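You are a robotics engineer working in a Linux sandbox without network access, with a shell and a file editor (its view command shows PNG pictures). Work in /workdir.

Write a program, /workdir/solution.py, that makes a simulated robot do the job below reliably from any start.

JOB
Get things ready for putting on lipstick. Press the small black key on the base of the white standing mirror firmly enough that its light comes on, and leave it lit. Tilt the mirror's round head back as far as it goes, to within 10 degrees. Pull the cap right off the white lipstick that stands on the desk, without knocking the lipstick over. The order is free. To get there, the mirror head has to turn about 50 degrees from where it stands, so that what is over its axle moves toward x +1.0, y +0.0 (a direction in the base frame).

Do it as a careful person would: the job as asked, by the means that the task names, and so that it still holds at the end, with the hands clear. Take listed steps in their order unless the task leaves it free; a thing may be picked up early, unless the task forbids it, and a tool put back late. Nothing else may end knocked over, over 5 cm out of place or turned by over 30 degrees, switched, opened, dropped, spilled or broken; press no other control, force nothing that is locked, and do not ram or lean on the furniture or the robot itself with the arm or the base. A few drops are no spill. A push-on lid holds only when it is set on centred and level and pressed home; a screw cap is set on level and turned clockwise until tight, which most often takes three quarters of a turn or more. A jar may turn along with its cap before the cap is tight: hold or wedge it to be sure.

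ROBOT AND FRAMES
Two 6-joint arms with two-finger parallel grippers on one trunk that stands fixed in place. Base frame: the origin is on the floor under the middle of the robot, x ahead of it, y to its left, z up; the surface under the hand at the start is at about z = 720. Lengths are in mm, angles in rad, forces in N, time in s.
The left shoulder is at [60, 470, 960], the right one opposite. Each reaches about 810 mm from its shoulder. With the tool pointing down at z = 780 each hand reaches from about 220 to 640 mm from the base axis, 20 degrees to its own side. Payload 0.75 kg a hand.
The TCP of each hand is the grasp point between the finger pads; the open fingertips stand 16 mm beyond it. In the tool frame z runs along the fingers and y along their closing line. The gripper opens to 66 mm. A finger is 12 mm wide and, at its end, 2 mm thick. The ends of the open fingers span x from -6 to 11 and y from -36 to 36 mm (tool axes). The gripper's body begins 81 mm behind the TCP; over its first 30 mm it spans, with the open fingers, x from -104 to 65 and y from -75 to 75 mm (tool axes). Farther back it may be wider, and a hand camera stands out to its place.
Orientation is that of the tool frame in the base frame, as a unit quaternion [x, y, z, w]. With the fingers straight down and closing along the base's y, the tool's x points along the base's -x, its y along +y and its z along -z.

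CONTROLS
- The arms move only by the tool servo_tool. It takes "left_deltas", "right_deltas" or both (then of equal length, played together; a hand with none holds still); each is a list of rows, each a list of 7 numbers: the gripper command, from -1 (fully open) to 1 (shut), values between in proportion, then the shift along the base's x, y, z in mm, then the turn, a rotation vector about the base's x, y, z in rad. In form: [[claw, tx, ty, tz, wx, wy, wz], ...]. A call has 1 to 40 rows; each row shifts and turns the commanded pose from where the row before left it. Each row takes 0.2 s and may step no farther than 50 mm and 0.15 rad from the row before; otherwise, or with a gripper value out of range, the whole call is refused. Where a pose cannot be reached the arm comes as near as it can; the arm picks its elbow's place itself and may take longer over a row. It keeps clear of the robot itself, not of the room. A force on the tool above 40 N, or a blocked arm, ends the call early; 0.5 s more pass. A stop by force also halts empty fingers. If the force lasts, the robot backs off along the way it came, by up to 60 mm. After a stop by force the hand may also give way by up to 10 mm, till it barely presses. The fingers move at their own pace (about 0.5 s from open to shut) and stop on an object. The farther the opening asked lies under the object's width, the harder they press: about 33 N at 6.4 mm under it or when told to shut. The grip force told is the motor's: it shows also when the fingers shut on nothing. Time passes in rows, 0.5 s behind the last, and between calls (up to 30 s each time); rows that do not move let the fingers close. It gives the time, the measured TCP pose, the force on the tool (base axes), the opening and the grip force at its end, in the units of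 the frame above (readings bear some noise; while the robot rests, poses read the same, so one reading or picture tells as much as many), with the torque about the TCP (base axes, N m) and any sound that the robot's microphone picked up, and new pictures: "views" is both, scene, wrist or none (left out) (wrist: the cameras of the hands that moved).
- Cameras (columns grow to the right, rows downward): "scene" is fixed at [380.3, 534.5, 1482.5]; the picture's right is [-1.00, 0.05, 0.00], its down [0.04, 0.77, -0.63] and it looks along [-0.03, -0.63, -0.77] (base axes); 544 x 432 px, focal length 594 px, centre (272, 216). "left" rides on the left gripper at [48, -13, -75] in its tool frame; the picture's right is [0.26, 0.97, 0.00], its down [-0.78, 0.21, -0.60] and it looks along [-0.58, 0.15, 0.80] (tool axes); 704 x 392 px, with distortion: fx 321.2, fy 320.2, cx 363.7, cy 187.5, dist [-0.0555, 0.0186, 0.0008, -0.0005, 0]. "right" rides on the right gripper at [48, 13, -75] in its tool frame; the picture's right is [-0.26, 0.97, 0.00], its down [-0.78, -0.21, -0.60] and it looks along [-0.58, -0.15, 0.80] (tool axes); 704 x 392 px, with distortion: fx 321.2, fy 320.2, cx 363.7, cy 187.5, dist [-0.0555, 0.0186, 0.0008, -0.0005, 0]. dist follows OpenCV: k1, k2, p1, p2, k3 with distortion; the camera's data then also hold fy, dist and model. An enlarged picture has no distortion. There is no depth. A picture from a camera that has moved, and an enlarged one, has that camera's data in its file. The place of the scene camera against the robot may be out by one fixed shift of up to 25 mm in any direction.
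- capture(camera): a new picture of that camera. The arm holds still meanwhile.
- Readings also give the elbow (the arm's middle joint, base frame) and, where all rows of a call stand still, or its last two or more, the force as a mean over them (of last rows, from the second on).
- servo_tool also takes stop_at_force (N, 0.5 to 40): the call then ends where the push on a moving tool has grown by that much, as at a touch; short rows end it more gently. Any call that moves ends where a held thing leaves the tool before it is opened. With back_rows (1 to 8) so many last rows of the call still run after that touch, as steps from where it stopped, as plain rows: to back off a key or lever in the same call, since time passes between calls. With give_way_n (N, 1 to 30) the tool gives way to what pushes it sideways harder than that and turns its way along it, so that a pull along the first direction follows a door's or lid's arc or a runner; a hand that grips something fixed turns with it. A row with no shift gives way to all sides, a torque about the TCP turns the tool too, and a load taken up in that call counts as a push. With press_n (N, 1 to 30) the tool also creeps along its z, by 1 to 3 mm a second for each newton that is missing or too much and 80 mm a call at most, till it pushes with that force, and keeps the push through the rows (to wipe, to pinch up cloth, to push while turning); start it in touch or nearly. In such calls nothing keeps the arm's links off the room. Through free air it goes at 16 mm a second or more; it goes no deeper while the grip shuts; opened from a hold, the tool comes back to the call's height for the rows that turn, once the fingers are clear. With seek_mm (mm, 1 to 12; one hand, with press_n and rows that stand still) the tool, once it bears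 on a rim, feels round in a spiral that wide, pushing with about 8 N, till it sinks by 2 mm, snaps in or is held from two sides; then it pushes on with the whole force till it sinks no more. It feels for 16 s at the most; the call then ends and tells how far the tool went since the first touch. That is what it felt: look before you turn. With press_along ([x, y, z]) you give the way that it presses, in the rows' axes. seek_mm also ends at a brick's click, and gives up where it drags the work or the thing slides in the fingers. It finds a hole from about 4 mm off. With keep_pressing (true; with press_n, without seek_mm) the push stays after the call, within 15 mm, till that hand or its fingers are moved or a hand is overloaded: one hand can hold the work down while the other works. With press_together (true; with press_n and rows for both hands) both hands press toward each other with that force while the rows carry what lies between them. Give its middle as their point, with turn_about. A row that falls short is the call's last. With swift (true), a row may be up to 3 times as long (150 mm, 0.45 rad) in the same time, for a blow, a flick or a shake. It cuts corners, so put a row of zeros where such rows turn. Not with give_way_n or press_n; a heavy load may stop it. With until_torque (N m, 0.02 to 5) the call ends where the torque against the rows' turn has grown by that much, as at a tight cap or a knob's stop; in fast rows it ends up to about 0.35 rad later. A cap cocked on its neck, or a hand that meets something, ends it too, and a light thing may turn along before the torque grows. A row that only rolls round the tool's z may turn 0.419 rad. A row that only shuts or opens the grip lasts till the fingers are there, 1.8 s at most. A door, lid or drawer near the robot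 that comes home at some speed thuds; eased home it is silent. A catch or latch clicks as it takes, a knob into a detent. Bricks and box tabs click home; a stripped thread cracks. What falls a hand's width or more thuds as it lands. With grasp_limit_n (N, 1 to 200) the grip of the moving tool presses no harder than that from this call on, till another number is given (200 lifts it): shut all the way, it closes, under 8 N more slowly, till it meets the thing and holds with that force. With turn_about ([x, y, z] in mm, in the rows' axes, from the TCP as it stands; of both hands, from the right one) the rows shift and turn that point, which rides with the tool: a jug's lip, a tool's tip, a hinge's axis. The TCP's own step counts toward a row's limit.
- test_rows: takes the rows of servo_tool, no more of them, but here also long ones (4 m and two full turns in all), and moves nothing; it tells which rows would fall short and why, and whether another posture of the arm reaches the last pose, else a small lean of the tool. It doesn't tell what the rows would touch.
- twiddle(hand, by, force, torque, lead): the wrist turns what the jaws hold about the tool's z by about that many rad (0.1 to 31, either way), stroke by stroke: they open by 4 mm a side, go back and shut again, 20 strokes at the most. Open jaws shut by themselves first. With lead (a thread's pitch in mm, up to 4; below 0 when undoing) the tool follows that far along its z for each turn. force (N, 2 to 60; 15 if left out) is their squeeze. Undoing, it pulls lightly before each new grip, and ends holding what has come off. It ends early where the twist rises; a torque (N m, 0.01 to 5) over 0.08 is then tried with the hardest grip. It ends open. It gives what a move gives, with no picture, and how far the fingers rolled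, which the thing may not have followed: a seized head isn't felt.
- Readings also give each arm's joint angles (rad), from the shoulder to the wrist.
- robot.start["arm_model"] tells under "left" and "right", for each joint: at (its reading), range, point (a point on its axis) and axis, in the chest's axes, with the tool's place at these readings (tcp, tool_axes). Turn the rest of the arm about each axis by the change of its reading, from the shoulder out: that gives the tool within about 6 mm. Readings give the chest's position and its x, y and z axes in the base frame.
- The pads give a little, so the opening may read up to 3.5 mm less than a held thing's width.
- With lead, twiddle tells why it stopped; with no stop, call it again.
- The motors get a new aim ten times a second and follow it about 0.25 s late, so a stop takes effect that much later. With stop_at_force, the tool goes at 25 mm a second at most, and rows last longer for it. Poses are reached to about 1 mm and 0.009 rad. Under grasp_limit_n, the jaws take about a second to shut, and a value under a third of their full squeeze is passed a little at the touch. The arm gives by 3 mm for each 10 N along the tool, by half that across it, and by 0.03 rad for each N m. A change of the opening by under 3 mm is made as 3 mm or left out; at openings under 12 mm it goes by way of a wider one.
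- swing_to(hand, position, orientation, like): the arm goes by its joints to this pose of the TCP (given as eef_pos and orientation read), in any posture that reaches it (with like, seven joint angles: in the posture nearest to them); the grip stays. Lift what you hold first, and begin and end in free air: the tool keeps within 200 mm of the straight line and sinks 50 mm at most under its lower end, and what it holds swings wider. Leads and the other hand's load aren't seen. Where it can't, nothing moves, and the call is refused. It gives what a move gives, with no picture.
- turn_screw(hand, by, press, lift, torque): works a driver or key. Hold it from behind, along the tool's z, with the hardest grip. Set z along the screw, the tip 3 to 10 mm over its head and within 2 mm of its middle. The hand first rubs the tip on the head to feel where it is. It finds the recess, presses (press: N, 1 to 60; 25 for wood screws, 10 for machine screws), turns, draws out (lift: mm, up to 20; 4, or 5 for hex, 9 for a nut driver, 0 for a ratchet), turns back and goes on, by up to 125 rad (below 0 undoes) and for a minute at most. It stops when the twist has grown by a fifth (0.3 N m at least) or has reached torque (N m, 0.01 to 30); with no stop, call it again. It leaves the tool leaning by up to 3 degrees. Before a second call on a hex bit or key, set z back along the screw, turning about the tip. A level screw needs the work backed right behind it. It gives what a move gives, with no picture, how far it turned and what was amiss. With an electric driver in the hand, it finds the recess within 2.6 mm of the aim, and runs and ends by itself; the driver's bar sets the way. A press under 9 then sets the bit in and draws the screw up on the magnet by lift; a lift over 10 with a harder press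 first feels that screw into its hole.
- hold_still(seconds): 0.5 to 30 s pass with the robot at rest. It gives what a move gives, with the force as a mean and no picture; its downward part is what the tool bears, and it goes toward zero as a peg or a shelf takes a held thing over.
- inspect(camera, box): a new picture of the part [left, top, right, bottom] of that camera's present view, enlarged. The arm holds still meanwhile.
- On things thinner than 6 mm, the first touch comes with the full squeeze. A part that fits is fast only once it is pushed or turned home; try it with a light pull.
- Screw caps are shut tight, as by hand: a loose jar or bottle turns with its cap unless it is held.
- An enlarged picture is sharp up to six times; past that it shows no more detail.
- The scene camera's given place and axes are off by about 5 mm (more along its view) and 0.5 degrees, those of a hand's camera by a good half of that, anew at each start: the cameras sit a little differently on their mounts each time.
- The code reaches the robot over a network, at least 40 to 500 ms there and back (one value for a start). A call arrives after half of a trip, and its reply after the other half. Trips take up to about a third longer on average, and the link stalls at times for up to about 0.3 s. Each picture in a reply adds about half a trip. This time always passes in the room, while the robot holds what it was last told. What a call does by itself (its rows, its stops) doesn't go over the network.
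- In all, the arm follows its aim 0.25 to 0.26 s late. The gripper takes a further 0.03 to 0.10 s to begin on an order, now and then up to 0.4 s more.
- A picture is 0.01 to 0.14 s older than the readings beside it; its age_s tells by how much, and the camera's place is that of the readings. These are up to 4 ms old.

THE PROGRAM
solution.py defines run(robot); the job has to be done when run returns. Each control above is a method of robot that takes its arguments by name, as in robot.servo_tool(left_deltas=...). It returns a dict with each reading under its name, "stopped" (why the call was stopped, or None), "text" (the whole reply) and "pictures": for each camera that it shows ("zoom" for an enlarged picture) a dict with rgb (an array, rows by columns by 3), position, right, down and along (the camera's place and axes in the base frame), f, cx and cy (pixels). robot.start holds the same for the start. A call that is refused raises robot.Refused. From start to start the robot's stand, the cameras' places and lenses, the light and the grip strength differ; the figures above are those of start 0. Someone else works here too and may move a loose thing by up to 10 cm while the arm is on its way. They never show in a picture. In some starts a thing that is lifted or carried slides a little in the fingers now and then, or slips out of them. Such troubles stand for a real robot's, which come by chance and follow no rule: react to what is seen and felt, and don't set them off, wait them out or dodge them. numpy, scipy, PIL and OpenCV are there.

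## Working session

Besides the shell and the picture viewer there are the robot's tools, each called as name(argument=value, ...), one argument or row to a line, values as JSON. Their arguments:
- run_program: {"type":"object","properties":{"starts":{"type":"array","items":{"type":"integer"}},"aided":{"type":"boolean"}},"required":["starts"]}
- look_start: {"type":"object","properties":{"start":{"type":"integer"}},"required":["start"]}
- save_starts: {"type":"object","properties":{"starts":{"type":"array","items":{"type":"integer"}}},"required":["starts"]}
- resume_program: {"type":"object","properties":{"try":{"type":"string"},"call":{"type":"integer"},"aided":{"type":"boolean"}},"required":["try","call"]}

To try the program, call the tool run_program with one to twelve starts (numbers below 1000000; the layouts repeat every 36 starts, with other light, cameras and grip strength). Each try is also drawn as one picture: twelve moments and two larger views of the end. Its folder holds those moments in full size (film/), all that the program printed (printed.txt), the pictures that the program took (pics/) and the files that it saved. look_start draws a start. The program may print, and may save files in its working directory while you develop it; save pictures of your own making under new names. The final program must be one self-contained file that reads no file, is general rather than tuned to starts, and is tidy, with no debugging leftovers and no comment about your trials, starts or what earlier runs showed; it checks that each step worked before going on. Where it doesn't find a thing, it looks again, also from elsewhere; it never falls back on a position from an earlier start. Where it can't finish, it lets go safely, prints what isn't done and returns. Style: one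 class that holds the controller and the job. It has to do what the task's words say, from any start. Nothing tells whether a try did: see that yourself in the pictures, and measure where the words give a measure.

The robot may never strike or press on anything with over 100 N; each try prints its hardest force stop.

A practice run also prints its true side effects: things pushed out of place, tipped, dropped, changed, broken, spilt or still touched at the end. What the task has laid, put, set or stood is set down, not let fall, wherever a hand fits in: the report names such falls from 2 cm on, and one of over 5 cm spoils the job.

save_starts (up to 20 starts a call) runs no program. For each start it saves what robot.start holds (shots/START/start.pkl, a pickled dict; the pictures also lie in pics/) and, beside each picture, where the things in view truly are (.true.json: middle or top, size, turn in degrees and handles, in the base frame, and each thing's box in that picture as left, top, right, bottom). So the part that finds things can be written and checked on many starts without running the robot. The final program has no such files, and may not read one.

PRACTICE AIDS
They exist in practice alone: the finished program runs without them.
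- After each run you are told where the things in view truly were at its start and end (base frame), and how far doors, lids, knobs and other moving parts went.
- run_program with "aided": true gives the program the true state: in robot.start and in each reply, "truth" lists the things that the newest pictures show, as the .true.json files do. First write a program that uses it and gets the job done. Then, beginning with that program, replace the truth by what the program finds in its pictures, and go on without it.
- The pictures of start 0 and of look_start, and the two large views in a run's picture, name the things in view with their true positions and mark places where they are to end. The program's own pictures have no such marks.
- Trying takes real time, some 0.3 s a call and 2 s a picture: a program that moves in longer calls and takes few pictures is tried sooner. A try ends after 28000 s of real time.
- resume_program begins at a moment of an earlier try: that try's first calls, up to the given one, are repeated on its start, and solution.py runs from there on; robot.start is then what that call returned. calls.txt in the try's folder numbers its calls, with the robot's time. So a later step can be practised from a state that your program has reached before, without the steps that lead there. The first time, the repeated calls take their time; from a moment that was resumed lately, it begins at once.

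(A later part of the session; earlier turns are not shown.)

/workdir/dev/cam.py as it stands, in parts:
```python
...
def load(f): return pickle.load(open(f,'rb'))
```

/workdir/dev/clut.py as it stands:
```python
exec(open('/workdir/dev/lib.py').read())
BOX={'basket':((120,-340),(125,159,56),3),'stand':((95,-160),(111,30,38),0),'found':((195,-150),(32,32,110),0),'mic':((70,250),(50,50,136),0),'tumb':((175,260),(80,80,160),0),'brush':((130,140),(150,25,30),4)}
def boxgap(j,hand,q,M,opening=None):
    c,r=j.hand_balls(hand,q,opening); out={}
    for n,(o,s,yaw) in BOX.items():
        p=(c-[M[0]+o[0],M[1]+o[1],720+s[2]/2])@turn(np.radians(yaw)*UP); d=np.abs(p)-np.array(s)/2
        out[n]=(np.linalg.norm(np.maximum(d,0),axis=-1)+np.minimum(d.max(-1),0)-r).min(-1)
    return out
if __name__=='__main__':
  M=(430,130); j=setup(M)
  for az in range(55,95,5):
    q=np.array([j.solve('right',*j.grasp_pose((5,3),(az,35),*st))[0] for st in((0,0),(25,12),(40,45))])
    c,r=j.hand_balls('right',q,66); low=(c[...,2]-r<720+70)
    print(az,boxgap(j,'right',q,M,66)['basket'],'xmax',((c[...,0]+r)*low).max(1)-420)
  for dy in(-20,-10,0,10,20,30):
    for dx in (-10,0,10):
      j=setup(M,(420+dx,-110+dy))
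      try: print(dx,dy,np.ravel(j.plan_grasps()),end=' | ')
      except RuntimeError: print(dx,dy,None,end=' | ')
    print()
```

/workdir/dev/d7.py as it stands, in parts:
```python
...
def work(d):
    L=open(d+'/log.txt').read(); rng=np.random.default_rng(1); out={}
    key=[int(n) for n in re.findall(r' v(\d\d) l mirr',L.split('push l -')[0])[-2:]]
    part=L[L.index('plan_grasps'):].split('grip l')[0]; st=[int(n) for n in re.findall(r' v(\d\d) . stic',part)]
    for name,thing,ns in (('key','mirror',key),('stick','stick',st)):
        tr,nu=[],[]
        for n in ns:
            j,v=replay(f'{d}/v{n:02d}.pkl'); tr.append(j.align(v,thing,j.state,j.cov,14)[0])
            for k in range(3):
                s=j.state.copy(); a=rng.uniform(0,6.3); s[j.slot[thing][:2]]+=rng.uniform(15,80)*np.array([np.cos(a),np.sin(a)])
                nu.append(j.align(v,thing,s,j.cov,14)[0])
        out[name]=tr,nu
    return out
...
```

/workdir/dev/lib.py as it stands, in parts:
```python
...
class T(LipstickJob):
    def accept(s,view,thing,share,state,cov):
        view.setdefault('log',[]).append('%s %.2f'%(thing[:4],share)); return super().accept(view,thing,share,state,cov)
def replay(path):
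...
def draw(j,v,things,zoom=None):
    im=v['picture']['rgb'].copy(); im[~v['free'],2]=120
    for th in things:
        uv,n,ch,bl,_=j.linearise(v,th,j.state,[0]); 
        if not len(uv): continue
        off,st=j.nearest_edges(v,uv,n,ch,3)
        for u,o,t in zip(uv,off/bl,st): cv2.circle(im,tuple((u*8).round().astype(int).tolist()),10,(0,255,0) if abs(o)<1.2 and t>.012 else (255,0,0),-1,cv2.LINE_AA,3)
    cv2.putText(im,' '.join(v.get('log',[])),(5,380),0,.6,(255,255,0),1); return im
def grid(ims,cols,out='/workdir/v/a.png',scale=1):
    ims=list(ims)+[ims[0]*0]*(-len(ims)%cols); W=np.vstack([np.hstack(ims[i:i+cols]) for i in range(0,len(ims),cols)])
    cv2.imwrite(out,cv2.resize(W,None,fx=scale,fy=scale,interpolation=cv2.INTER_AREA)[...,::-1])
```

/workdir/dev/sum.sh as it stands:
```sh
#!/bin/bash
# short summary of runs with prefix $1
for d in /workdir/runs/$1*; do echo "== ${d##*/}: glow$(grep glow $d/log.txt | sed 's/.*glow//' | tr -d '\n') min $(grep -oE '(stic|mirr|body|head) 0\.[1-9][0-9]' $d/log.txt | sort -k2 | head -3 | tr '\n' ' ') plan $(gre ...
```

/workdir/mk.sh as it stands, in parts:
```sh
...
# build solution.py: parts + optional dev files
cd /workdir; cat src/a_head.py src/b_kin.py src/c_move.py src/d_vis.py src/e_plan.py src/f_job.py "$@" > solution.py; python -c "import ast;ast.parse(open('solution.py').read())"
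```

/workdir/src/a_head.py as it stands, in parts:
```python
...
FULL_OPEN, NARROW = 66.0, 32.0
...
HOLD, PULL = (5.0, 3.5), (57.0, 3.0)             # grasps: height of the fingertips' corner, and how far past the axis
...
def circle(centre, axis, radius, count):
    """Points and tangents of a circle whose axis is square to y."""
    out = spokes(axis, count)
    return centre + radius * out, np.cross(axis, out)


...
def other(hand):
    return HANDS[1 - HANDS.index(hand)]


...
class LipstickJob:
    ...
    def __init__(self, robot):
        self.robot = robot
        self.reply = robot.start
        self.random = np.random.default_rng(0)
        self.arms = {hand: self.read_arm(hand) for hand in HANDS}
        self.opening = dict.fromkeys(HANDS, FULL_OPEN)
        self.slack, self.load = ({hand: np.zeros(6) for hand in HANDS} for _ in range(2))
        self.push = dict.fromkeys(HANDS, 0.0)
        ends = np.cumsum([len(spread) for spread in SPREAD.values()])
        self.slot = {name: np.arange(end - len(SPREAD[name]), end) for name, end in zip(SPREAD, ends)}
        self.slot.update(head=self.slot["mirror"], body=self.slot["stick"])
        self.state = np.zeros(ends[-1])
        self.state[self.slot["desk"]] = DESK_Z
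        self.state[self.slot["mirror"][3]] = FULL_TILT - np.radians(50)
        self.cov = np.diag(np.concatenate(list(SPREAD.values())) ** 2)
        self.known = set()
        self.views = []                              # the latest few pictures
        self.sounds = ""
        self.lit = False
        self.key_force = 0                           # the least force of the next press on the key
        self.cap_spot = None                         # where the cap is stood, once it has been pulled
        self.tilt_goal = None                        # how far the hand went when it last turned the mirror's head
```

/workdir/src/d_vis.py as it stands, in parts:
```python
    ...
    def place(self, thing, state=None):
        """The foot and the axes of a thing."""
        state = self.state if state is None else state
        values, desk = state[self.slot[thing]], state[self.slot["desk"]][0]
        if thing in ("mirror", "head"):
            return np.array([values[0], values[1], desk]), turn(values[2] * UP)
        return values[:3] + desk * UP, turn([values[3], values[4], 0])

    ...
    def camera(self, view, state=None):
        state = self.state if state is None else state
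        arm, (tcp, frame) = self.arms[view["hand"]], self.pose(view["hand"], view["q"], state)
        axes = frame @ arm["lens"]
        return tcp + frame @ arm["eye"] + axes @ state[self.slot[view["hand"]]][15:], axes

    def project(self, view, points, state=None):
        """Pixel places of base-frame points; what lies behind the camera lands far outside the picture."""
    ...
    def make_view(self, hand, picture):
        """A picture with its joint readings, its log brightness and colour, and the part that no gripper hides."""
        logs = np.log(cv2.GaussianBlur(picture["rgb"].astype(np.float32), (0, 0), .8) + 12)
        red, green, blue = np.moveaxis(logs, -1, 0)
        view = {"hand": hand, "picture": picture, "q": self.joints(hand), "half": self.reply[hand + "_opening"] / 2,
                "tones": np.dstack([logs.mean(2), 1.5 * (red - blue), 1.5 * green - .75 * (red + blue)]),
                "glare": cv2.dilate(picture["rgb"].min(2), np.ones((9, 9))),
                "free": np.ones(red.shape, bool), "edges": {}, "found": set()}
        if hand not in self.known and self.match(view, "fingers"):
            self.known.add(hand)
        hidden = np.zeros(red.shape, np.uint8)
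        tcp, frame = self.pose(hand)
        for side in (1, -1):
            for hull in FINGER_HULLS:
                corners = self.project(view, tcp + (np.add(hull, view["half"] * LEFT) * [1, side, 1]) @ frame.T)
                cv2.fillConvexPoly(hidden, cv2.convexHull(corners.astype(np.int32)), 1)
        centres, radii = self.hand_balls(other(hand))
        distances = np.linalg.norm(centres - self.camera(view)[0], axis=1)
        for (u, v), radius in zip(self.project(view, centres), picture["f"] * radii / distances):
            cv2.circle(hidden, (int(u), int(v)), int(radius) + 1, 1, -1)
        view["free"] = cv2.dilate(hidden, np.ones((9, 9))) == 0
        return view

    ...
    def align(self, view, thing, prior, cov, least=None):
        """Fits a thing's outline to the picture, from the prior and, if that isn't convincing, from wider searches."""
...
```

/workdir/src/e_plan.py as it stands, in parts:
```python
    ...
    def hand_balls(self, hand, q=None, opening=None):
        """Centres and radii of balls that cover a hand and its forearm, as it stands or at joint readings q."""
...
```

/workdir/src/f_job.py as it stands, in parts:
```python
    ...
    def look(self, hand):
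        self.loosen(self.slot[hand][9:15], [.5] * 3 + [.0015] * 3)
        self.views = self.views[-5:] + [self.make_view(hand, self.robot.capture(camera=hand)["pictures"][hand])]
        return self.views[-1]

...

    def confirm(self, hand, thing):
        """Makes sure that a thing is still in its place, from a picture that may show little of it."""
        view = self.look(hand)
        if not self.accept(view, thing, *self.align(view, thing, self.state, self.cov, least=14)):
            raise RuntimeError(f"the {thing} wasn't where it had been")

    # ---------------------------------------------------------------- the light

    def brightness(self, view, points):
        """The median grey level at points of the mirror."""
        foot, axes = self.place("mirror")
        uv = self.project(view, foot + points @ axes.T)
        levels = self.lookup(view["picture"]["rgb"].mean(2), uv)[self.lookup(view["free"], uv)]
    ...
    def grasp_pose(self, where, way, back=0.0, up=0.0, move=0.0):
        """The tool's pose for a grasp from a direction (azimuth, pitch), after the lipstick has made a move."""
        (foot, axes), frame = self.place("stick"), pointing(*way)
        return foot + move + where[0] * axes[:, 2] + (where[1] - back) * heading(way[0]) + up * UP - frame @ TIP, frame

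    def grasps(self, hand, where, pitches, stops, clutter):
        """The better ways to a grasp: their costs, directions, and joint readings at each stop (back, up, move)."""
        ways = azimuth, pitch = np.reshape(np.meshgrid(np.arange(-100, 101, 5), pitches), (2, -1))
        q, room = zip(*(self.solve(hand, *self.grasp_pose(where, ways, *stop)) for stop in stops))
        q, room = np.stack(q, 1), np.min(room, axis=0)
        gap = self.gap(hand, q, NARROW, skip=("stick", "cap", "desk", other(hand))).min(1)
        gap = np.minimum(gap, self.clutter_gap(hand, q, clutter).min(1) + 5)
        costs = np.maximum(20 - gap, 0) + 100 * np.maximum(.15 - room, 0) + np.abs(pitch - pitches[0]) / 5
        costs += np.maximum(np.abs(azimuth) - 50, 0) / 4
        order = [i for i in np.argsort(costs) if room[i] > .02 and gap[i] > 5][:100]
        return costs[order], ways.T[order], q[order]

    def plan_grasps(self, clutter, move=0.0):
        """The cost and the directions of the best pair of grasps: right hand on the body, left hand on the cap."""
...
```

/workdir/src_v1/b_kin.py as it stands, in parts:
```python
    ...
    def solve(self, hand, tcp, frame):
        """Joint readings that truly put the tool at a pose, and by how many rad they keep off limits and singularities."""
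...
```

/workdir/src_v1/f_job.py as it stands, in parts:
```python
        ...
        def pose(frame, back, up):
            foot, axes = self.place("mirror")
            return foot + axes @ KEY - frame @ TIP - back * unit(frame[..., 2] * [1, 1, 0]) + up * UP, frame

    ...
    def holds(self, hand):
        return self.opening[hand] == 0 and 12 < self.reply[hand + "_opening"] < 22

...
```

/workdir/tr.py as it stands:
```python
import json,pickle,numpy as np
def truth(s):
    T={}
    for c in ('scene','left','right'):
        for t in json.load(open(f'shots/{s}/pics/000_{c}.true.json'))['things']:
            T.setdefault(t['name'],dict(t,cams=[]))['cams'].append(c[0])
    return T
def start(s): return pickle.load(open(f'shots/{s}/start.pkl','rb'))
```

```bash
cd /workdir && cat dev/lib.py && cp -r src src_v2 && python - <<'EOF'
p='src/d_vis.py'; s=open(p).read()
old=s[s.index("        centres, radii = self.hand_balls(other(hand))\n"):s.index('        view["free"] = cv2.dilate(hidden')]
new='''        eye, (centres, radii) = self.camera(view)[0], self.hand_balls(other(hand))
        distances = np.linalg.norm(centres - eye, axis=1)
        depth = np.linalg.norm(self.pose(other(hand))[0] - eye) if self.holds(other(hand)) else np.inf
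        for (u, v), radius, distance in zip(self.project(view, centres), radii, distances):
            if distance < depth:                     # what lies behind a held thing doesn't hide it
                cv2.circle(hidden, (int(u), int(v)), int(picture["f"] * radius / distance) + 1, 1, -1)
'''
s=s.replace(old,new); open(p,'w').write(s)
p='src/f_job.py'; s=open(p).read()
s=s.replace('''        costs += np.maximum(np.abs(azimuth) - 50, 0) / 4
''','''        costs += np.maximum(np.abs(azimuth) - 50, 0) / 4
        costs += 40 * np.maximum(1.05 - q[..., 2].min(1), 0)   # a nearly straight arm misreads forces
''')
s=s.replace("tries=4","tries=6")
open(p,'w').write(s)
EOF
cat dev/d6.py | head -40
```

```text
import sys,glob,time,pickle,os; sys.path.insert(0,'/workdir')
exec(''.join(open(f'/workdir/src/{n}.py').read() for n in('a_head','b_kin','c_move','d_vis','e_plan','f_job')))
from tr import *
np.set_printoptions(precision=1,suppress=True,linewidth=200)
class Fake:
    def __init__(s,st): s.start=st
def setup(M,L=None,s=0):
    j=LipstickJob(Fake(start(s))); j.known={'mirror','stick'}; j.state[j.slot['mirror'][:2]]=M; j.state[j.slot['stick'][:2]]=np.add(M,[-10,-240]) if L is None else L
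    return j
class T(LipstickJob):
    def accept(s,view,thing,share,state,cov):
        view.setdefault('log',[]).append('%s %.2f'%(thing[:4],share)); return super().accept(view,thing,share,state,cov)
def replay(path):
    "job and view as they were when this picture was taken"
    hand,b=pickle.load(open(path,'rb')); d=os.path.dirname(path); s=int(d.split('start')[-1])
    st=pickle.load(open(d+'/start.pkl','rb')) if os.path.exists(d+'/start.pkl') else start(s)
    j=T(Fake(st)); j.state,j.cov,j.known,j.reply=b['state'],b['cov'],b['known'],b['reply']
    if int(os.path.basename(d)[:3])<20:
        A=np.eye(len(j.state))
        for h in HANDS: A[np.ix_(j.slot[h][15:],j.slot[h][15:])]=j.arms[h]['lens'].T
        j.state,j.cov=A@j.state,A@j.cov@A.T
    j.lit=b.get('lit',False)
    j.loosen(j.slot[hand][9:15],[.5]*3+[.0015]*3)
    return j,j.make_view(hand,b['picture'])
def draw(j,v,things,zoom=None):
    im=v['picture']['rgb'].copy(); im[~v['free'],2]=120
    for th in things:
        uv,n,ch,bl,_=j.linearise(v,th,j.state,[0]); 
        if not len(uv): continue
        off,st=j.nearest_edges(v,uv,n,ch,3)
        for u,o,t in zip(uv,off/bl,st): cv2.circle(im,tuple((u*8).round().astype(int).tolist()),10,(0,255,0) if abs(o)<1.2 and t>.012 else (255,0,0),-1,cv2.LINE_AA,3)
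    cv2.putText(im,' '.join(v.get('log',[])),(5,380),0,.6,(255,255,0),1); return im
def grid(ims,cols,out='/workdir/v/a.png',scale=1):
    ims=list(ims)+[ims[0]*0]*(-len(ims)%cols); W=np.vstack([np.hstack(ims[i:i+cols]) for i in range(0,len(ims),cols)])
    cv2.imwrite(out,cv2.resize(W,None,fx=scale,fy=scale,interpolation=cv2.INTER_AREA)[...,::-1])
exec(open('/workdir/dev/lib.py').read())
import re
from multiprocessing import Pool
class V(T):
    restarts=1; good=.85; again=False
    def align(self, view, thing, prior, cov, least=None):
        arm = self.slot[view["hand"]]
        entries = arm[15:] if thing == "fingers" else np.r_[arm, self.slot["desk"], self.slot[thing]]
        least = least or (60 if thing == "mirror" else 24)
        best = self.fine_fit(view, thing, prior, prior, cov, entries, least)
        for k in range(self.restarts):
            if best[0] >= self.good: break
            own=cov[np.ix_(entries, entries)]
            start = self.rough_fit(view, thing, prior, own, entries) if k==0 or not self.again else self.rough_fit(view, thing, best[1], own/self.again, entries)
            best = max(best, self.fine_fit(view, thing, start, prior, cov, entries, least), key=lambda f: f[0])
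        return best
def work(a):
    d,(r,g,ag),seed=a; st=pickle.load(open(d+'/start.pkl','rb'))
    j=V(Fake(st)); j.restarts,j.good,j.again=r,g,ag; j.random=np.random.default_rng(seed); j.make_view('left',st['pictures']['left']); sh=[]; t=time.process_time()
    L=open(d+'/log.txt').read().split('click')[0].split('CLEAR')[0]
    for n in re.findall(r' v(\d\d) l mirr',L)[:7]:
        h,b=pickle.load(open(f'{d}/v{n}.pkl','rb')); j.reply=b['reply']; j.loosen(j.slot[h][9:15],[.5]*3+[.0015]*3); v=j.make_view(h,b['picture'])
        if len(sh)==6: j.accept(v,'mirror',*j.align(v,'mirror',j.state,j.cov,14))
        else: ('mirror' in j.known and j.match(v,'mirror')) or j.search(v,'mirror')
        sh.append(float(v['log'][-1][5:]) if v.get('log') else np.nan)
    return np.nanmean(sh),sh[-1],np.degrees(j.tilt())-9.9,time.process_time()-t
D=sorted(glob.glob('/workdir/runs/021*')+glob.glob('/workdir/runs/016*')); K=[(1,.85,0),(3,.85,0),(3,.92,0),(3,.92,4),(3,.92,25)]
with Pool(4) as p: R=np.array(p.map(work,[(d,k,s) for k in K for d in D for s in (0,1)])).reshape(len(K),-1,4)
for k,r in zip(K,R): print(k,'mean %.3f last min %.2f p10 %.2f | tilt bad %d of %d | %.1f s'%(r[:,0].mean(),r[:,1].min(),np.percentile(r[:,1],10),(abs(r[:,2])>.5).sum(),len(r),r[:,3].mean()))
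```

```bash
cd /workdir && cat > dev/d9.py <<'EOF'
exec(open('/workdir/dev/lib.py').read())
import re
from multiprocessing import Pool
def work(path):
    out=[]
    for held in (False,True):
        hand,b=pickle.load(open(path,'rb')); j,_=replay(path)
        if held: j.opening['right']=0
        v=j.make_view(hand,b['picture']); before=j.state.copy()
        share,state,cov=j.align(v,'stick',j.state,j.cov,14)
        def rel(s): 
            p,R=j.pose('left',None,s); f,a=j.place('stick',s); return R.T@(f+57*a[:,2]-p)
        out.append((share,*(rel(state)-rel(before))))
    return out
P=[]
for d in sorted(glob.glob('/workdir/runs/02[126]*')):
    L=open(d+'/log.txt').read()
    for seg in L.split('grip r')[1:]:
        seg=re.split('grip l|CLEAR|uncapped|STAGED',seg)[0]
        P+=[f'{d}/v{n}.pkl' for n in re.findall(r' v(\d\d) l stic',seg)]
with Pool(4) as p: R=np.array(p.map(work,P))
np.set_printoptions(precision=2)
for k in (0,1): print('depth' if k else 'flat', np.sort(R[:,k,0])[:12], R[:,k,0].mean())
ok=R[:,0,0]>.6; d=R[ok,1,1:]-R[ok,0,1:]; print(len(P),'diff',np.abs(d).mean(0),np.abs(d).max(0))
for p,r in zip(P,R):
    if r[0,0]<.6 or r[1,0]<.75: print(p[14:],r[0],r[1])
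EOF
python dev/d9.py; python - <<'EOF'
exec(open('/workdir/dev/lib.py').read())
for r in ('022_start277778','022_start81234','022_start321212','022_start310101','022_start5','021_start255556'):
    d='/workdir/runs/'+r; f=glob.glob(d+'/clutter*.npy')[0]; n=int(f.split('clutter')[-1][:-4])
    j,v=replay(f'{d}/v{n:02d}.pkl'); c,h,p=j.plan_grasps(KDTree(np.load(f)))
    print(r,round(c,1),h,p,'elbow',j.solve('left',*j.grasp_pose(PULL,p))[0][2].round(2))
EOF
```

```text
flat [0.   0.   0.   0.   0.   0.67 0.81 0.83 0.86 0.86 0.86 0.87] 0.8791405280247129
depth [0.66 0.75 0.77 0.79 0.8  0.82 0.82 0.83 0.83 0.83 0.84 0.84] 0.901444817791416
86 diff [0.28 0.16 0.48] [1.03 0.59 2.09]
022_start5/v23.pkl [ 0.67  0.42 -0.69  1.98] [ 0.66  0.61 -0.92  1.04]
026_start1/v32.pkl [0. 0. 0. 0.] [ 1.   -0.56  1.21 -0.77]
026_start1/v41.pkl [0. 0. 0. 0.] [ 0.98  0.47 -0.47 -1.66]
026_start3/v28.pkl [0. 0. 0. 0.] [ 1.    1.55 -1.47 -1.84]
026_start3/v37.pkl [0. 0. 0. 0.] [ 1.    2.02 -0.06 -2.09]
026_start3/v46.pkl [0. 0. 0. 0.] [ 1.    2.07 -0.2  -2.14]
022_start277778 38.2 [70 35] [-45  30] elbow 0.99
022_start81234 42.4 [70 35] [-45  36] elbow 0.97
022_start321212 37.5 [65 35] [-45  30] elbow 1.0
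022_start310101 34.3 [75 35] [-40  42] elbow 1.14
022_start5 29.6 [65 35] [-40  30] elbow 1.56
021_start255556 44.2 [60 35] [-50  30] elbow 1.02
```

```bash
cd /workdir && python - <<'EOF'
exec(open('/workdir/dev/lib.py').read())
ims=[]
for path in ('/workdir/runs/022_start5/v22.pkl','/workdir/runs/022_start5/v23.pkl','/workdir/runs/022_start343434/v28.pkl','/workdir/runs/022_start114569/v30.pkl'):
    hand,b=pickle.load(open(path,'rb')); j,_=replay(path); th='stick' if 'start5' in path else 'head'
    if th=='stick': j.opening['right']=0
    v=j.make_view(hand,b['picture']); j.accept(v,th,*j.align(v,th,j.state,j.cov,14)); ims.append(draw(j,v,[th]))
grid(ims,2)
EOF
grep -E "head" runs/022_start343434/log.txt runs/022_start114569/log.txt | cut -c1-110; grep -E "mirr 0\.[34]" runs/022_start{114569,310101}/log.txt | cut -c1-110; cat runs/022_start{343434,114569}/printed.txt
```

```text
runs/022_start343434/log.txt:159.9 v26 l mirr 0.99 head 0.56 | M [424.6 119.4  -1.8  10. ] L [ 408.  -119.5   
runs/022_start343434/log.txt:164.4 v27 l head 0.94 | M [424.5 119.3  -1.8  10. ] L [ 408.  -119.6    0.6] d 71
runs/022_start343434/log.txt:168.0 v28 l head 0.98 | M [424.5 119.2  -1.8  10. ] L [ 407.9 -119.6    0.6] d 71
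runs/022_start343434/log.txt:189.2 MOVED mirror head [431. 130. 930.] -> [426. 132. 929.] None None
runs/022_start343434/log.txt:193.0 v30 l mirr 0.88 head 1.00 | M [421.1 120.6  -3.3  57.5] L [ 408.1 -119.7   
runs/022_start114569/log.txt:189.6 v26 l mirr 0.97 head 0.48 | M [430.8 189.8   1.7  10. ] L [423.9 -49.    0.
runs/022_start114569/log.txt:195.1 v27 l head 0.95 | M [430.5 190.3   1.9   9.9] L [424.  -48.4   0.9] d 719.7
runs/022_start114569/log.txt:197.5 v28 l head 0.96 | M [430.5 190.4   1.9   9.9] L [424.2 -48.4   0.9] d 719.8
runs/022_start114569/log.txt:223.1 MOVED mirror head [431. 180. 930.] -> [426. 180. 929.] None None
runs/022_start114569/log.txt:227.2 v30 l mirr 0.83 head 0.86 | M [423.4 190.9   2.   57.8] L [424.7 -48.8   0.
runs/022_start114569/log.txt: 62.4 v13 r stic 0.99 mirr 0.36 | M [431.  189.6   1.6  10. ] L [414.3 -47.6  -0.
runs/022_start310101/log.txt: 52.4 v13 r stic 0.91 mirr 0.40 | M [428.5 128.9  -0.3  10. ] L [406.4 -80.8   0.
```

View /workdir/v/a.png

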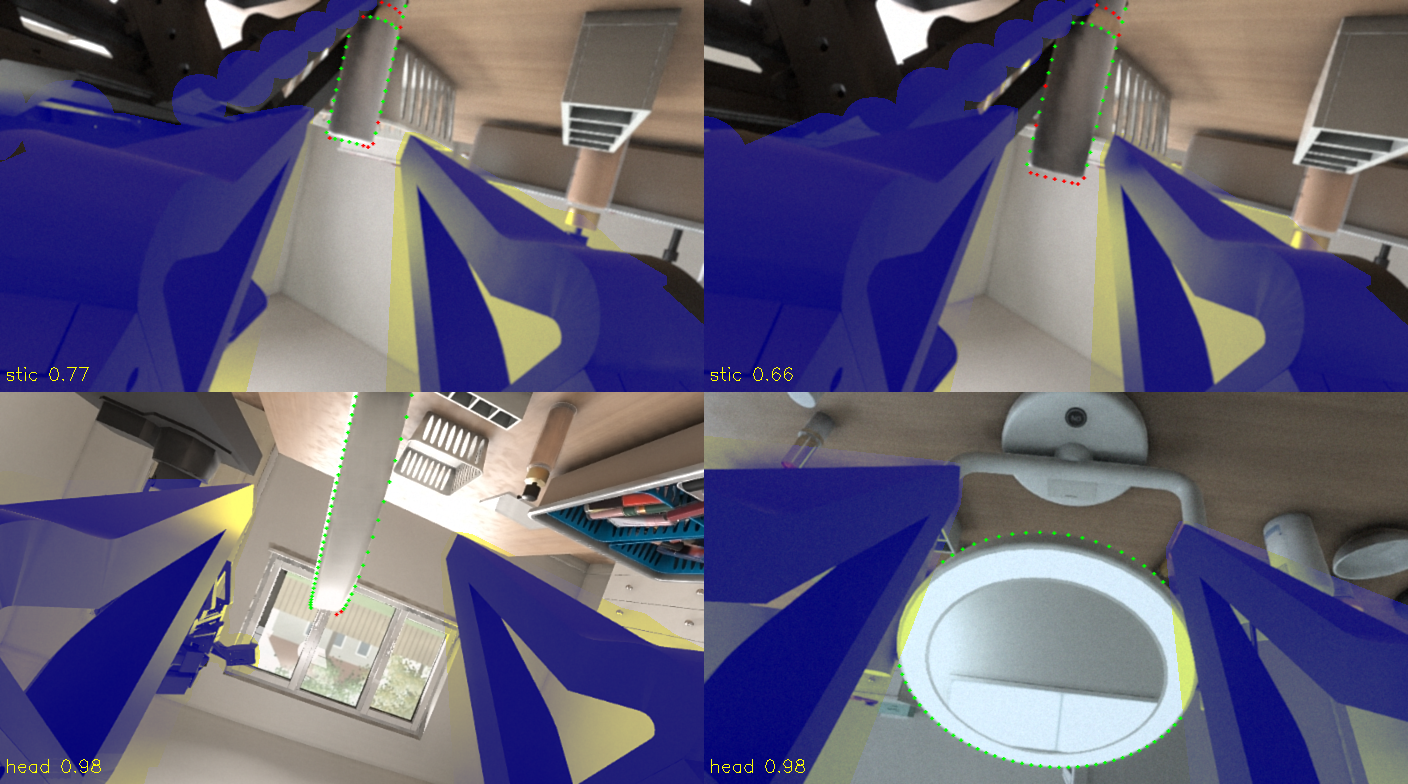

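```bash
cd /workdir && python - <<'EOF'
p='src/f_job.py'; s=open(p).read()
old=s[s.index("    def confirm(self"):s.index("    # ---------------------------------------------------------------- the light")]
new='''    def confirm(self, hand, thing):
        """Makes sure that a thing is still in its place, from a picture that may show little of it.

        After each failure the thing is studied anew, so the next poor picture is a little more readily believed.
        """
        view = self.look(hand)
        share, state, cov = self.align(view, thing, self.state, self.cov, least=14)
        if not self.accept(view, thing, share + min(.06 * self.doubts.count(thing), .18), state, cov):
            self.doubts.append(thing)
            raise RuntimeError(f"the {thing} wasn't where it had been")

'''
s=s.replace(old,new); open(p,'w').write(s)
p='src/a_head.py'; s=open(p).read()
s=s.replace('''        self.views = []  ''','''        self.doubts = []                             # the things that a close look has failed to confirm
        self.views = []  ''')
open(p,'w').write(s)
EOF
./mk.sh dev/wrap.py dev/x6.py; sed -n 168,180p src/a_head.py
```

```text
        self.state[self.slot["desk"]] = DESK_Z
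        self.state[self.slot["mirror"][3]] = FULL_TILT - np.radians(50)
        self.cov = np.diag(np.concatenate(list(SPREAD.values())) ** 2)
        self.known = set()
        self.doubts = []                             # the things that a close look has failed to confirm
        self.views = []                              # the latest few pictures
        self.sounds = ""
        self.lit = False
        self.key_force = 0                           # the least force of the next press on the key
        self.cap_spot = None                         # where the cap is stood, once it has been pulled
        self.tilt_goal = None                        # how far the hand went when it last turned the mirror's head
```

run_program(
  starts=[3,1,10,14],
  aided=true,
)

```text
start 3: the program ran to its end; ended at 218 s after 116 calls; force stops 0; side effects: none; picture: runs/027_start3/film.png
truly, at the start (base frame, mm): mirror light key middle [388.0, 130.0, 738.0], slid to -0.0 (shut 0.0, open 2.0); mirror head middle [431.0, 130.0, 930.0], turned to 10.0 degrees (shut -10.0, open 60.0); white-cased pink lipstick middle [420.0, -110.0, 735.0], turned 0.0 degrees; white-cased pink lipstick cap middle [420.0, -110.0, 771.0], turned 0.0 degrees; lipstick stand middle [525.0, -30.0, 739.0], turned 0.0 degrees; foundation pump middle [625.0, -22.0, 826.0], slid to -0.0 (shut 0.0, open 5.0); lighted mirror middle [430.0, 130.0, 831.0], turned -90.0 degrees; white basket middle [550.0, -210.0, 748.0], turned 3.0 degrees; foundation bottle middle [625.0, -20.0, 767.0], turned 0.0 degrees; lid middle [500.0, 380.0, 847.0], turned 80.0 degrees
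truly, at the end (base frame, mm): mirror light key middle [388.0, 130.0, 738.0], slid to -0.0 (shut 0.0, open 2.0); mirror head middle [431.0, 130.0, 930.0], turned to 10.0 degrees (shut -10.0, open 60.0); white-cased pink lipstick middle [366.0, -50.0, 735.0], turned -1.0 degrees; lighted mirror middle [430.0, 130.0, 831.0], turned -90.0 degrees; white-cased pink lipstick sleeve middle [366.0, -50.0, 767.0], turned to 2.6 degrees (shut 0.0, open 540.0); white-cased pink lipstick bullet middle [366.0, -50.0, 764.0], slid to 0.1 (shut -1.0, open 23.0); white-cased pink lipstick cap middle [319.0, -8.0, 742.0], turned 0.0 degrees; white basket middle [550.0, -210.0, 748.0], turned 3.0 degrees
truly, parts that move: mirror light key slides from 0 (shut) to 2 (open) mm: -0 at the start, -0 to -0 on the way, -0 at the end; mirror head turns from -10 (shut) to 60 (open) degrees: 10 at the start, 10 to 10 on the way, 10 at the end; foundation pump slides from 0 (shut) to 5 (open) mm: -0 at the start, -0 to -0 on the way, -0 at the end; white-cased pink lipstick sleeve turns from 0 (shut) to 540 (open) degrees: 2.6 at the start, 2.6 to 2.6 on the way, 2.6 at the end; white-cased pink lipstick bullet slides from -1 (shut) to 23 (open) mm: 0.1 at the start, 0.1 to 0.1 on the way, 0.1 at the end
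staged [-60.  60.   0.]
Trouble: the stick wasn't where it had been
uncapped True

start 1: the program ran to its end; ended at 213 s after 117 calls; force stops 0; side effects: none; picture: runs/027_start1/film.png
truly, at the start (base frame, mm): mirror light key middle [388.0, 180.0, 738.0], slid to -0.0 (shut 0.0, open 2.0); mirror head middle [431.0, 180.0, 930.0], turned to 10.0 degrees (shut -10.0, open 60.0); white-cased pink lipstick middle [420.0, -60.0, 735.0], turned 0.0 degrees; white-cased pink lipstick cap middle [420.0, -60.0, 771.0], turned 0.0 degrees; lid middle [500.0, 430.0, 847.0], turned 80.0 degrees; micellar water bottle middle [500.0, 430.0, 786.0], turned 80.0 degrees; lipstick stand middle [525.0, 20.0, 739.0], turned 0.0 degrees; foundation pump middle [625.0, 28.0, 826.0], slid to -0.0 (shut 0.0, open 5.0); lighted mirror middle [430.0, 180.0, 831.0], turned -90.0 degrees; foundation brush middle [600.0, 411.0, 804.0], turned -9.0 degrees; white basket middle [550.0, -160.0, 748.0], turned 3.0 degrees; blending brush middle [582.0, 459.0, 804.0], turned -130.0 degrees; foundation bottle middle [625.0, 30.0, 767.0], turned 0.0 degrees; eyeshadow brush middle [633.0, 450.0, 804.0], turned 110.0 degrees; powder brush middle [560.0, 320.0, 736.0], turned 4.0 degrees; tumbler middle [605.0, 440.0, 766.0], turned 0.0 degrees
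truly, at the end (base frame, mm): mirror light key middle [388.0, 180.0, 738.0], slid to -0.0 (shut 0.0, open 2.0); mirror head middle [431.0, 180.0, 930.0], turned to 10.0 degrees (shut -10.0, open 60.0); white-cased pink lipstick middle [371.0, -129.0, 735.0], turned 0.0 degrees; white-cased pink lipstick sleeve middle [371.0, -129.0, 767.0], turned to 4.7 degrees (shut 0.0, open 540.0); white-cased pink lipstick bullet middle [371.0, -129.0, 764.0], slid to 0.2 (shut -1.0, open 23.0); lighted mirror middle [430.0, 180.0, 831.0], turned -90.0 degrees; white-cased pink lipstick cap middle [358.0, -68.0, 742.0], turned 3.0 degrees; white basket middle [550.0, -160.0, 748.0], turned 3.0 degrees
truly, parts that move: mirror light key slides from 0 (shut) to 2 (open) mm: -0 at the start, -0 to -0 on the way, -0 at the end; mirror head turns from -10 (shut) to 60 (open) degrees: 10 at the start, 10 to 10 on the way, 10 at the end; foundation pump slides from 0 (shut) to 5 (open) mm: -0 at the start, -0 to -0 on the way, -0 at the end; setting powder compact lid turns from 0 (shut) to 125 (open) degrees: -0 at the start, -0 to -0 on the way, -0 at the end; white-cased pink lipstick sleeve turns from 0 (shut) to 540 (open) degrees: 4.7 at the start, 4.7 to 4.7 on the way, 4.7 at the end; white-cased pink lipstick bullet slides from -1 (shut) to 23 (open) mm: 0.2 at the start, 0.2 to 0.2 on the way, 0.2 at the end
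staged [-50. -70.   0.]
Trouble: the stick wasn't where it had been
uncapped True

start 10: the program ran to its end; ended at 657 s after 371 calls; force stops 3, the hardest at 40 N; side effects: none; picture: runs/027_start10/film.png
truly, at the start (base frame, mm): mirror light key middle [388.0, 80.0, 738.0], slid to -0.0 (shut 0.0, open 2.0); mirror head middle [431.0, 80.0, 930.0], turned to 10.0 degrees (shut -10.0, open 60.0); white-cased pink lipstick middle [420.0, -160.0, 735.0], turned 0.0 degrees; lid middle [500.0, 330.0, 847.0], turned 80.0 degrees; lighted mirror middle [430.0, 80.0, 831.0], turned -90.0 degrees; micellar water bottle middle [500.0, 330.0, 786.0], turned 80.0 degrees; white-cased pink lipstick cap middle [420.0, -160.0, 771.0], turned 0.0 degrees; foundation brush middle [600.0, 311.0, 804.0], turned -9.0 degrees; blending brush middle [582.0, 359.0, 804.0], turned -130.0 degrees; powder brush middle [560.0, 220.0, 736.0], turned 4.0 degrees; eyeshadow brush middle [633.0, 350.0, 804.0], turned 110.0 degrees; tumbler middle [605.0, 340.0, 766.0], turned 0.0 degrees; dip dish middle [510.0, 440.0, 735.0], turned 0.0 degrees; lipstick stand middle [525.0, -80.0, 739.0], turned 0.0 degrees; foundation pump middle [625.0, -72.0, 826.0], slid to -0.0 (shut 0.0, open 5.0); blush compact lid middle [775.0, 180.0, 930.0], turned to -0.0 degrees (shut 0.0, open 125.0)
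truly, at the end (base frame, mm): mirror light key middle [388.0, 80.0, 738.0], slid to -0.0 (shut 0.0, open 2.0); mirror head middle [431.0, 80.0, 930.0], turned to 10.0 degrees (shut -10.0, open 60.0); white-cased pink lipstick middle [404.0, -180.0, 735.0], turned 4.0 degrees; white-cased pink lipstick sleeve middle [404.0, -180.0, 767.0], turned to 16.7 degrees (shut 0.0, open 540.0); white-cased pink lipstick bullet middle [404.0, -180.0, 764.0], slid to 0.7 (shut -1.0, open 23.0); lid middle [500.0, 330.0, 847.0], turned 80.0 degrees; white-cased pink lipstick cap middle [358.0, -132.0, 742.0], turned 10.0 degrees; lighted mirror middle [430.0, 80.0, 831.0], turned -90.0 degrees; white basket middle [550.0, -260.0, 748.0], turned 3.0 degrees; foundation brush middle [600.0, 311.0, 804.0], turned -9.0 degrees; blending brush middle [582.0, 359.0, 804.0], turned -130.0 degrees; lipstick stand middle [525.0, -80.0, 739.0], turned 0.0 degrees; foundation pump middle [625.0, -72.0, 826.0], slid to -0.0 (shut 0.0, open 5.0)
truly, parts that move: mirror light key slides from 0 (shut) to 2 (open) mm: -0 at the start, -0 to -0 on the way, -0 at the end; mirror head turns from -10 (shut) to 60 (open) degrees: 10 at the start, 10 to 10 on the way, 10 at the end; foundation pump slides from 0 (shut) to 5 (open) mm: -0 at the start, -0 to -0 on the way, -0 at the end; blush compact lid turns from 0 (shut) to 125 (open) degrees: -0 at the start, -0 to -0 on the way, -0 at the end; setting powder compact lid turns from 0 (shut) to 125 (open) degrees: -0 at the start, -0 to -0 on the way, -0 at the end; white-cased pink lipstick sleeve turns from 0 (shut) to 540 (open) degrees: 1.7 at the start, 1.6 to 16.7 on the way, 16.7 at the end; white-cased pink lipstick bullet slides from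 -1 (shut) to 23 (open) mm: 0.7 at the start, 0.7 to 0.7 on the way, 0.7 at the end
staged [-70.   0.   0.]
Trouble: the stick wasn't where it had been
Trouble: the left hand stopped in row 3 (left hand): the force on the tool passed its limit at 40 N (the readings are from after the stop); the commanded pose is now the measured one
Trouble: the left hand stopped in row 1 (left hand): the force on the tool passed its limit at 40 N (the readings are from after the stop); the commanded pose is now the measured one
Trouble: the left hand stopped in row 1 (left hand): the force on the tool passed its limit at 40 N (the readings are from after the stop); the commanded pose is now the measured one
uncapped True

start 14: the program ran to its end; ended at 214 s after 123 calls; force stops 0; side effects: none; picture: runs/027_start14/film.png
truly, at the start (base frame, mm): mirror light key middle [388.0, 80.0, 738.0], slid to -0.0 (shut 0.0, open 2.0); mirror head middle [431.0, 80.0, 930.0], turned to 10.0 degrees (shut -10.0, open 60.0); white-cased pink lipstick middle [420.0, -160.0, 735.0], turned 0.0 degrees; white-cased pink lipstick cap middle [420.0, -160.0, 771.0], turned 0.0 degrees; lid middle [500.0, 330.0, 847.0], turned 80.0 degrees; lipstick stand middle [525.0, -80.0, 739.0], turned 0.0 degrees; lighted mirror middle [430.0, 80.0, 831.0], turned -90.0 degrees; foundation pump middle [625.0, -72.0, 826.0], slid to -0.0 (shut 0.0, open 5.0); white basket middle [550.0, -260.0, 748.0], turned 3.0 degrees; foundation bottle middle [625.0, -70.0, 767.0], turned 0.0 degrees; micellar water bottle middle [500.0, 330.0, 786.0], turned 80.0 degrees; foundation brush middle [600.0, 311.0, 804.0], turned -9.0 degrees; blending brush middle [582.0, 359.0, 804.0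], turned -130.0 degrees
truly, at the end (base frame, mm): mirror light key middle [388.0, 80.0, 738.0], slid to -0.0 (shut 0.0, open 2.0); mirror head middle [431.0, 80.0, 930.0], turned to 10.0 degrees (shut -10.0, open 60.0); white-cased pink lipstick middle [363.0, -97.0, 735.0], turned 2.0 degrees; white-cased pink lipstick sleeve middle [363.0, -97.0, 767.0], turned to 0.0 degrees (shut 0.0, open 540.0); white-cased pink lipstick bullet middle [363.0, -97.0, 764.0], slid to 0.0 (shut -1.0, open 23.0); lighted mirror middle [430.0, 80.0, 831.0], turned -90.0 degrees; white-cased pink lipstick cap middle [336.0, -38.0, 742.0], turned -3.0 degrees; micellar water bottle middle [500.0, 330.0, 786.0], turned 80.0 degrees; white basket middle [550.0, -260.0, 748.0], turned 3.0 degrees; lipstick stand middle [525.0, -80.0, 739.0], turned 0.0 degrees
truly, parts that move: mirror light key slides from 0 (shut) to 2 (open) mm: -0 at the start, -0 to -0 on the way, -0 at the end; mirror head turns from -10 (shut) to 60 (open) degrees: 10 at the start, 10 to 10 on the way, 10 at the end; foundation pump slides from 0 (shut) to 5 (open) mm: -0 at the start, -0 to -0 on the way, -0 at the end; white-cased pink lipstick sleeve turns from 0 (shut) to 540 (open) degrees: 0 at the start, 0 to 0 on the way, 0 at the end; white-cased pink lipstick bullet slides from -1 (shut) to 23 (open) mm: 0 at the start, 0 to 0 on the way, 0 at the end
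staged [-60.  60.   0.]
Trouble: the stick wasn't where it had been
uncapped True
```

```bash
cd /workdir && dev/sum.sh 027 | grep -v MOVED | cut -c1-220; python dev/d8.py 027 | head -5
```

```text
== 027_start1: glow 147 237 min stic 0.10 stic 0.22 stic 0.79  plan  33.8 [75 35] [-35  42] 28.7 [100  35] [-80  48] slid  tilt  views 27
staged [-50. -70.   0.]
Trouble: the stick wasn't where it had been
uncapped True
== 027_start10: glow 127 200 min stic 0.19 stic 0.23 mirr 0.31  plan  44.6 [70 35] [-45  36] inf None None 54.4 [90 35] [-55  42] 48.9 [90 35] [-55  42] 52.6 [90 35] [-55  42] 51.4 [85 35] [-50  36] slid  tilt  views 77
238.8 REPLY stopped in row 3 (left hand): the force on the tool passed its limit at 40 N (the readings are from after the stop); the commanded pose is
367.1 REPLY stopped in row 1 (left hand): the force on the tool passed its limit at 40 N (the readings are from after the stop); the commanded pose is
489.6 REPLY stopped in row 1 (left hand): the force on the tool passed its limit at 40 N (the readings are from after the stop); the commanded pose is
staged [-70.   0.   0.]
Trouble: the stick wasn't where it had been
Trouble: the left hand stopped in row 3 (left hand): the force on the tool passed its limit at 40 N (the readings are from after the stop); the commanded pose is now the measured one
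Trouble: the left hand stopped in row 1 (left hand): the force on the tool passed its limit at 40 N (the readings are from after the stop); the commanded pose is now the measured one
Trouble: the left hand stopped in row 1 (left hand): the force on the tool passed its limit at 40 N (the readings are from after the stop); the commanded pose is now the measured one
uncapped True
== 027_start14: glow 135 211 min stic 0.15 stic 0.15 stic 0.18  plan  38.0 [70 35] [-45  30] 30.5 [95 35] [-70  30] slid  tilt  views 30
staged [-60.  60.   0.]
Trouble: the stick wasn't where it had been
uncapped True
== 027_start3: glow 126 197 min stic 0.10 stic 0.23 stic 0.77  plan  30.5 [75 35] [-40  36] 32.6 [100  35] [-45  54] slid  tilt  views 26
staged [-60.  60.   0.]
Trouble: the stick wasn't where it had been
uncapped True
(420, -60) maxF [17] elbow 1.112 1.112 shoulder 0.946
(420, -160) maxF [23, 34] elbow 0.857 1.58 shoulder 1.14
(420, -110) maxF [13] elbow 1.471 1.471 shoulder 0.752
(23, 1.58, 0.845, '14') 38.0 [70 35] [-45  30] | settle l 0.9 -> 0.9 in 0 tip [362.7 -97.7 794.9] push 0.0 F [8.6, -16.2, -13.5] [-0.48, -0.11, -0.11]
(34, 0.857, 1.14, '10') 44.6 [70 35] [-45  36] | settle l 1.1 -> 1.1 in 0 tip [ 383.2 -192.7  779.6] push 0.0 F [-11.7, 30.9, 6.6] [-0.36, -0.15, -0.19]
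```

```bash
cd /workdir && python - <<'EOF'
p='src/f_job.py'; s=open(p).read()
s=s.replace('''        q, room = np.stack(q, 1), np.min(room, axis=0)
        gap = self.gap(hand, q, NARROW''','''        q, room = np.stack(q, 1), np.min(room, axis=0)
        bend = q[..., 2].min(1)                      # a nearly straight arm misreads forces
        gap = self.gap(hand, q, NARROW''')
s=s.replace('''        costs += np.maximum(np.abs(azimuth) - 50, 0) / 4
        costs += 40 * np.maximum(1.05 - q[..., 2].min(1), 0)   # a nearly straight arm misreads forces
        order = [i for i in np.argsort(costs) if room[i] > .02 and gap[i] > 5][:100]
''','''        costs += np.maximum(np.abs(azimuth) - 50, 0) / 4 + 40 * np.maximum(1.05 - bend, 0)
        order = [i for i in np.argsort(costs) if room[i] > .02 and gap[i] > 5 and bend[i] > .8][:100]
''')
open(p,'w').write(s)
EOF
grep -n "bend" src/f_job.py; cat dev/t_moves.py; cat > dev/d10.py <<'EOF'
exec(open('/workdir/dev/lib.py').read())
from multiprocessing import Pool
import re
def work(d):
    f=sorted(glob.glob(d+'/clutter*.npy'),key=lambda s:int(s.split('clutter')[-1][:-4]))[0]; n=int(f.split('clutter')[-1][:-4])
    j,v=replay(f'{d}/v{n:02d}.pkl'); c,h,p=j.plan_grasps(KDTree(np.load(f)))
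    L=j.place('stick')[0]
    return (round((L[0]-420)/50)*50+420,round((L[1]+60)/50)*50-60),round(c,1),h,p,None if p is None else j.solve('left',*j.grasp_pose(PULL,p))[0][2].round(2),d[14:]
D=[d for d in sorted(glob.glob('/workdir/runs/02[0-267]*')) if glob.glob(d+'/clutter*')]
with Pool(4) as p: R=p.map(work,D)
for r in sorted(R,key=lambda r:r[:2]): print(*r)
EOF
python dev/d10.py
```

```text
147:        bend = q[..., 2].min(1)                      # a nearly straight arm misreads forces
151:        costs += np.maximum(np.abs(azimuth) - 50, 0) / 4 + 40 * np.maximum(1.05 - bend, 0)
152:        order = [i for i in np.argsort(costs) if room[i] > .02 and gap[i] > 5 and bend[i] > .8][:100]
exec(open('/workdir/dev/clut.py').read().split("if __name__")[0])
def synth(M):
    pts=[]
    for n,(o,s,yaw) in BOX.items():
        g=np.mgrid[-s[0]/2-3:s[0]/2+4:5,-s[1]/2-3:s[1]/2+4:5].reshape(2,-1).T; pts.append(g+np.add(M,o))
    return KDTree(np.vstack(pts))
class Stop(Exception): pass
def tryfetch(j,c):
    def take(hand,where,way,op): j.way=way
    def shift(hand,step,**k): j.mv=step; raise Stop
    j.take,j.shift=take,shift
    try: j.fetch(c)
    except Stop: return '%4d,%4d@%2d'%(*j.mv[:2],j.way[0])
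    except RuntimeError: return '    FAIL    '
for M in [(480,180),(430,80)]:
    c=synth(M); print('lipstick moved, mirror',M); T=0
    for dx in(-90,-45,0,35,90):
        row=[]
        for dy in(-90,-45,0,45,90):
            L=np.add(M,[-10+dx,-240+dy])
            if np.hypot(dx,dy)>105 or c.query(L)[0]<14: row.append(' '*12); continue
            j=setup(M,L); r=j.plan_grasps(c); t=time.time()
            row.append('ok %3d/%3d  '%(r[1][0],r[2][0]) if np.isfinite(r[0]) else tryfetch(j,c)); T=max(T,time.time()-t)
        print('%4d'%dx,' | '.join(row))
    print('mirror moved; max time',T)
    for dx in(-95,-45,0,45,95):
        row=[]
        for dy in(-95,-45,0,45,95):
            if np.hypot(dx,dy)>106: row.append(' '*16); continue
            j=setup(np.add(M,[dx,dy]),np.add(M,[-10,-240])); r=j.plan_grasps(c); s=''
            for f in (j.plan_press,j.plan_tilt,lambda:[j.gaze('left',j.place('mirror')[0]+100*UP,*g) for g in[(-40,80,330),(30,75,300),(0,65,250),(-25,55,190),(-10,60,230),(-40,70,300)]]):
                try: f(); s+='+'
                except RuntimeError: s+='-'
            row.append(s+' '+('ok %3d/%3d  '%(r[1][0],r[2][0]) if np.isfinite(r[0]) else tryfetch(j,c)))
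        print('%4d'%dx,' | '.join(row))
(420, -160) 37.5 [65 35] [-45  30] 1.0 022_start321212
(420, -160) 37.6 [70 35] [-45  30] 1.01 027_start14
(420, -160) 37.8 [75 35] [-45  30] 1.01 021_start299990
(420, -160) 38.2 [70 35] [-45  30] 0.99 022_start277778
(420, -160) 38.2 [70 35] [-45  30] 0.99 026_start2
(420, -160) 38.5 [70 35] [-45  30] 0.99 021_start277778
(420, -160) 41.3 [70 35] [-45  36] 0.97 020_start81234
(420, -160) 42.1 [70 35] [-45  36] 0.97 021_start233334
(420, -160) 42.4 [70 35] [-45  36] 0.97 022_start81234
(420, -160) 43.4 [70 35] [-45  36] 0.9 026_start10
(420, -160) 43.8 [70 35] [-45  36] 0.9 027_start10
(420, -160) 44.2 [60 35] [-50  30] 1.02 021_start255556
(420, -110) 29.3 [75 35] [-40  36] 1.22 026_start3
(420, -110) 30.4 [75 35] [-40  36] 1.24 021_start200001
(420, -110) 30.5 [75 35] [-40  36] 1.23 020_start3
(420, -110) 30.6 [75 35] [-40  42] 1.13 022_start332323
(420, -110) 30.6 [75 35] [-40  36] 1.24 027_start3
(420, -110) 31.9 [75 35] [-40  42] 1.14 021_start288889
(420, -110) 32.5 [75 35] [-40  42] 1.18 021_start266667
(420, -110) 32.8 [75 35] [-40  42] 1.1 022_start343434
(420, -110) 33.6 [75 35] [-40  42] 1.14 021_start222223
(420, -110) 34.3 [75 35] [-40  42] 1.14 022_start310101
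(420, -110) 34.7 [75 35] [-40  42] 1.14 021_start310101
(420, -60) 28.7 [65 35] [-40  30] 1.56 020_start5
(420, -60) 28.9 [70 35] [-40  30] 1.56 026_start5
(420, -60) 29.4 [65 35] [-40  30] 1.55 021_start244445
(420, -60) 29.6 [65 35] [-40  30] 1.56 022_start5
(420, -60) 33.4 [75 35] [-35  42] 1.42 026_start1
(420, -60) 33.5 [75 35] [-35  42] 1.43 020_start114569
(420, -60) 34.0 [75 35] [-35  42] 1.42 027_start1
(420, -60) 34.4 [75 35] [-35  42] 1.43 021_start114569
(420, -60) 34.4 [75 35] [-35  42] 1.43 022_start114569
(470, -60) 25.1 [70 35] [-35  30] 1.37 026_start12
(470, -60) 25.1 [70 35] [-35  30] 1.4 026_start4
(470, -60) 25.4 [70 35] [-35  30] 1.36 021_start211112
(470, -60) 25.5 [70 35] [-35  30] 1.36 026_start8
```

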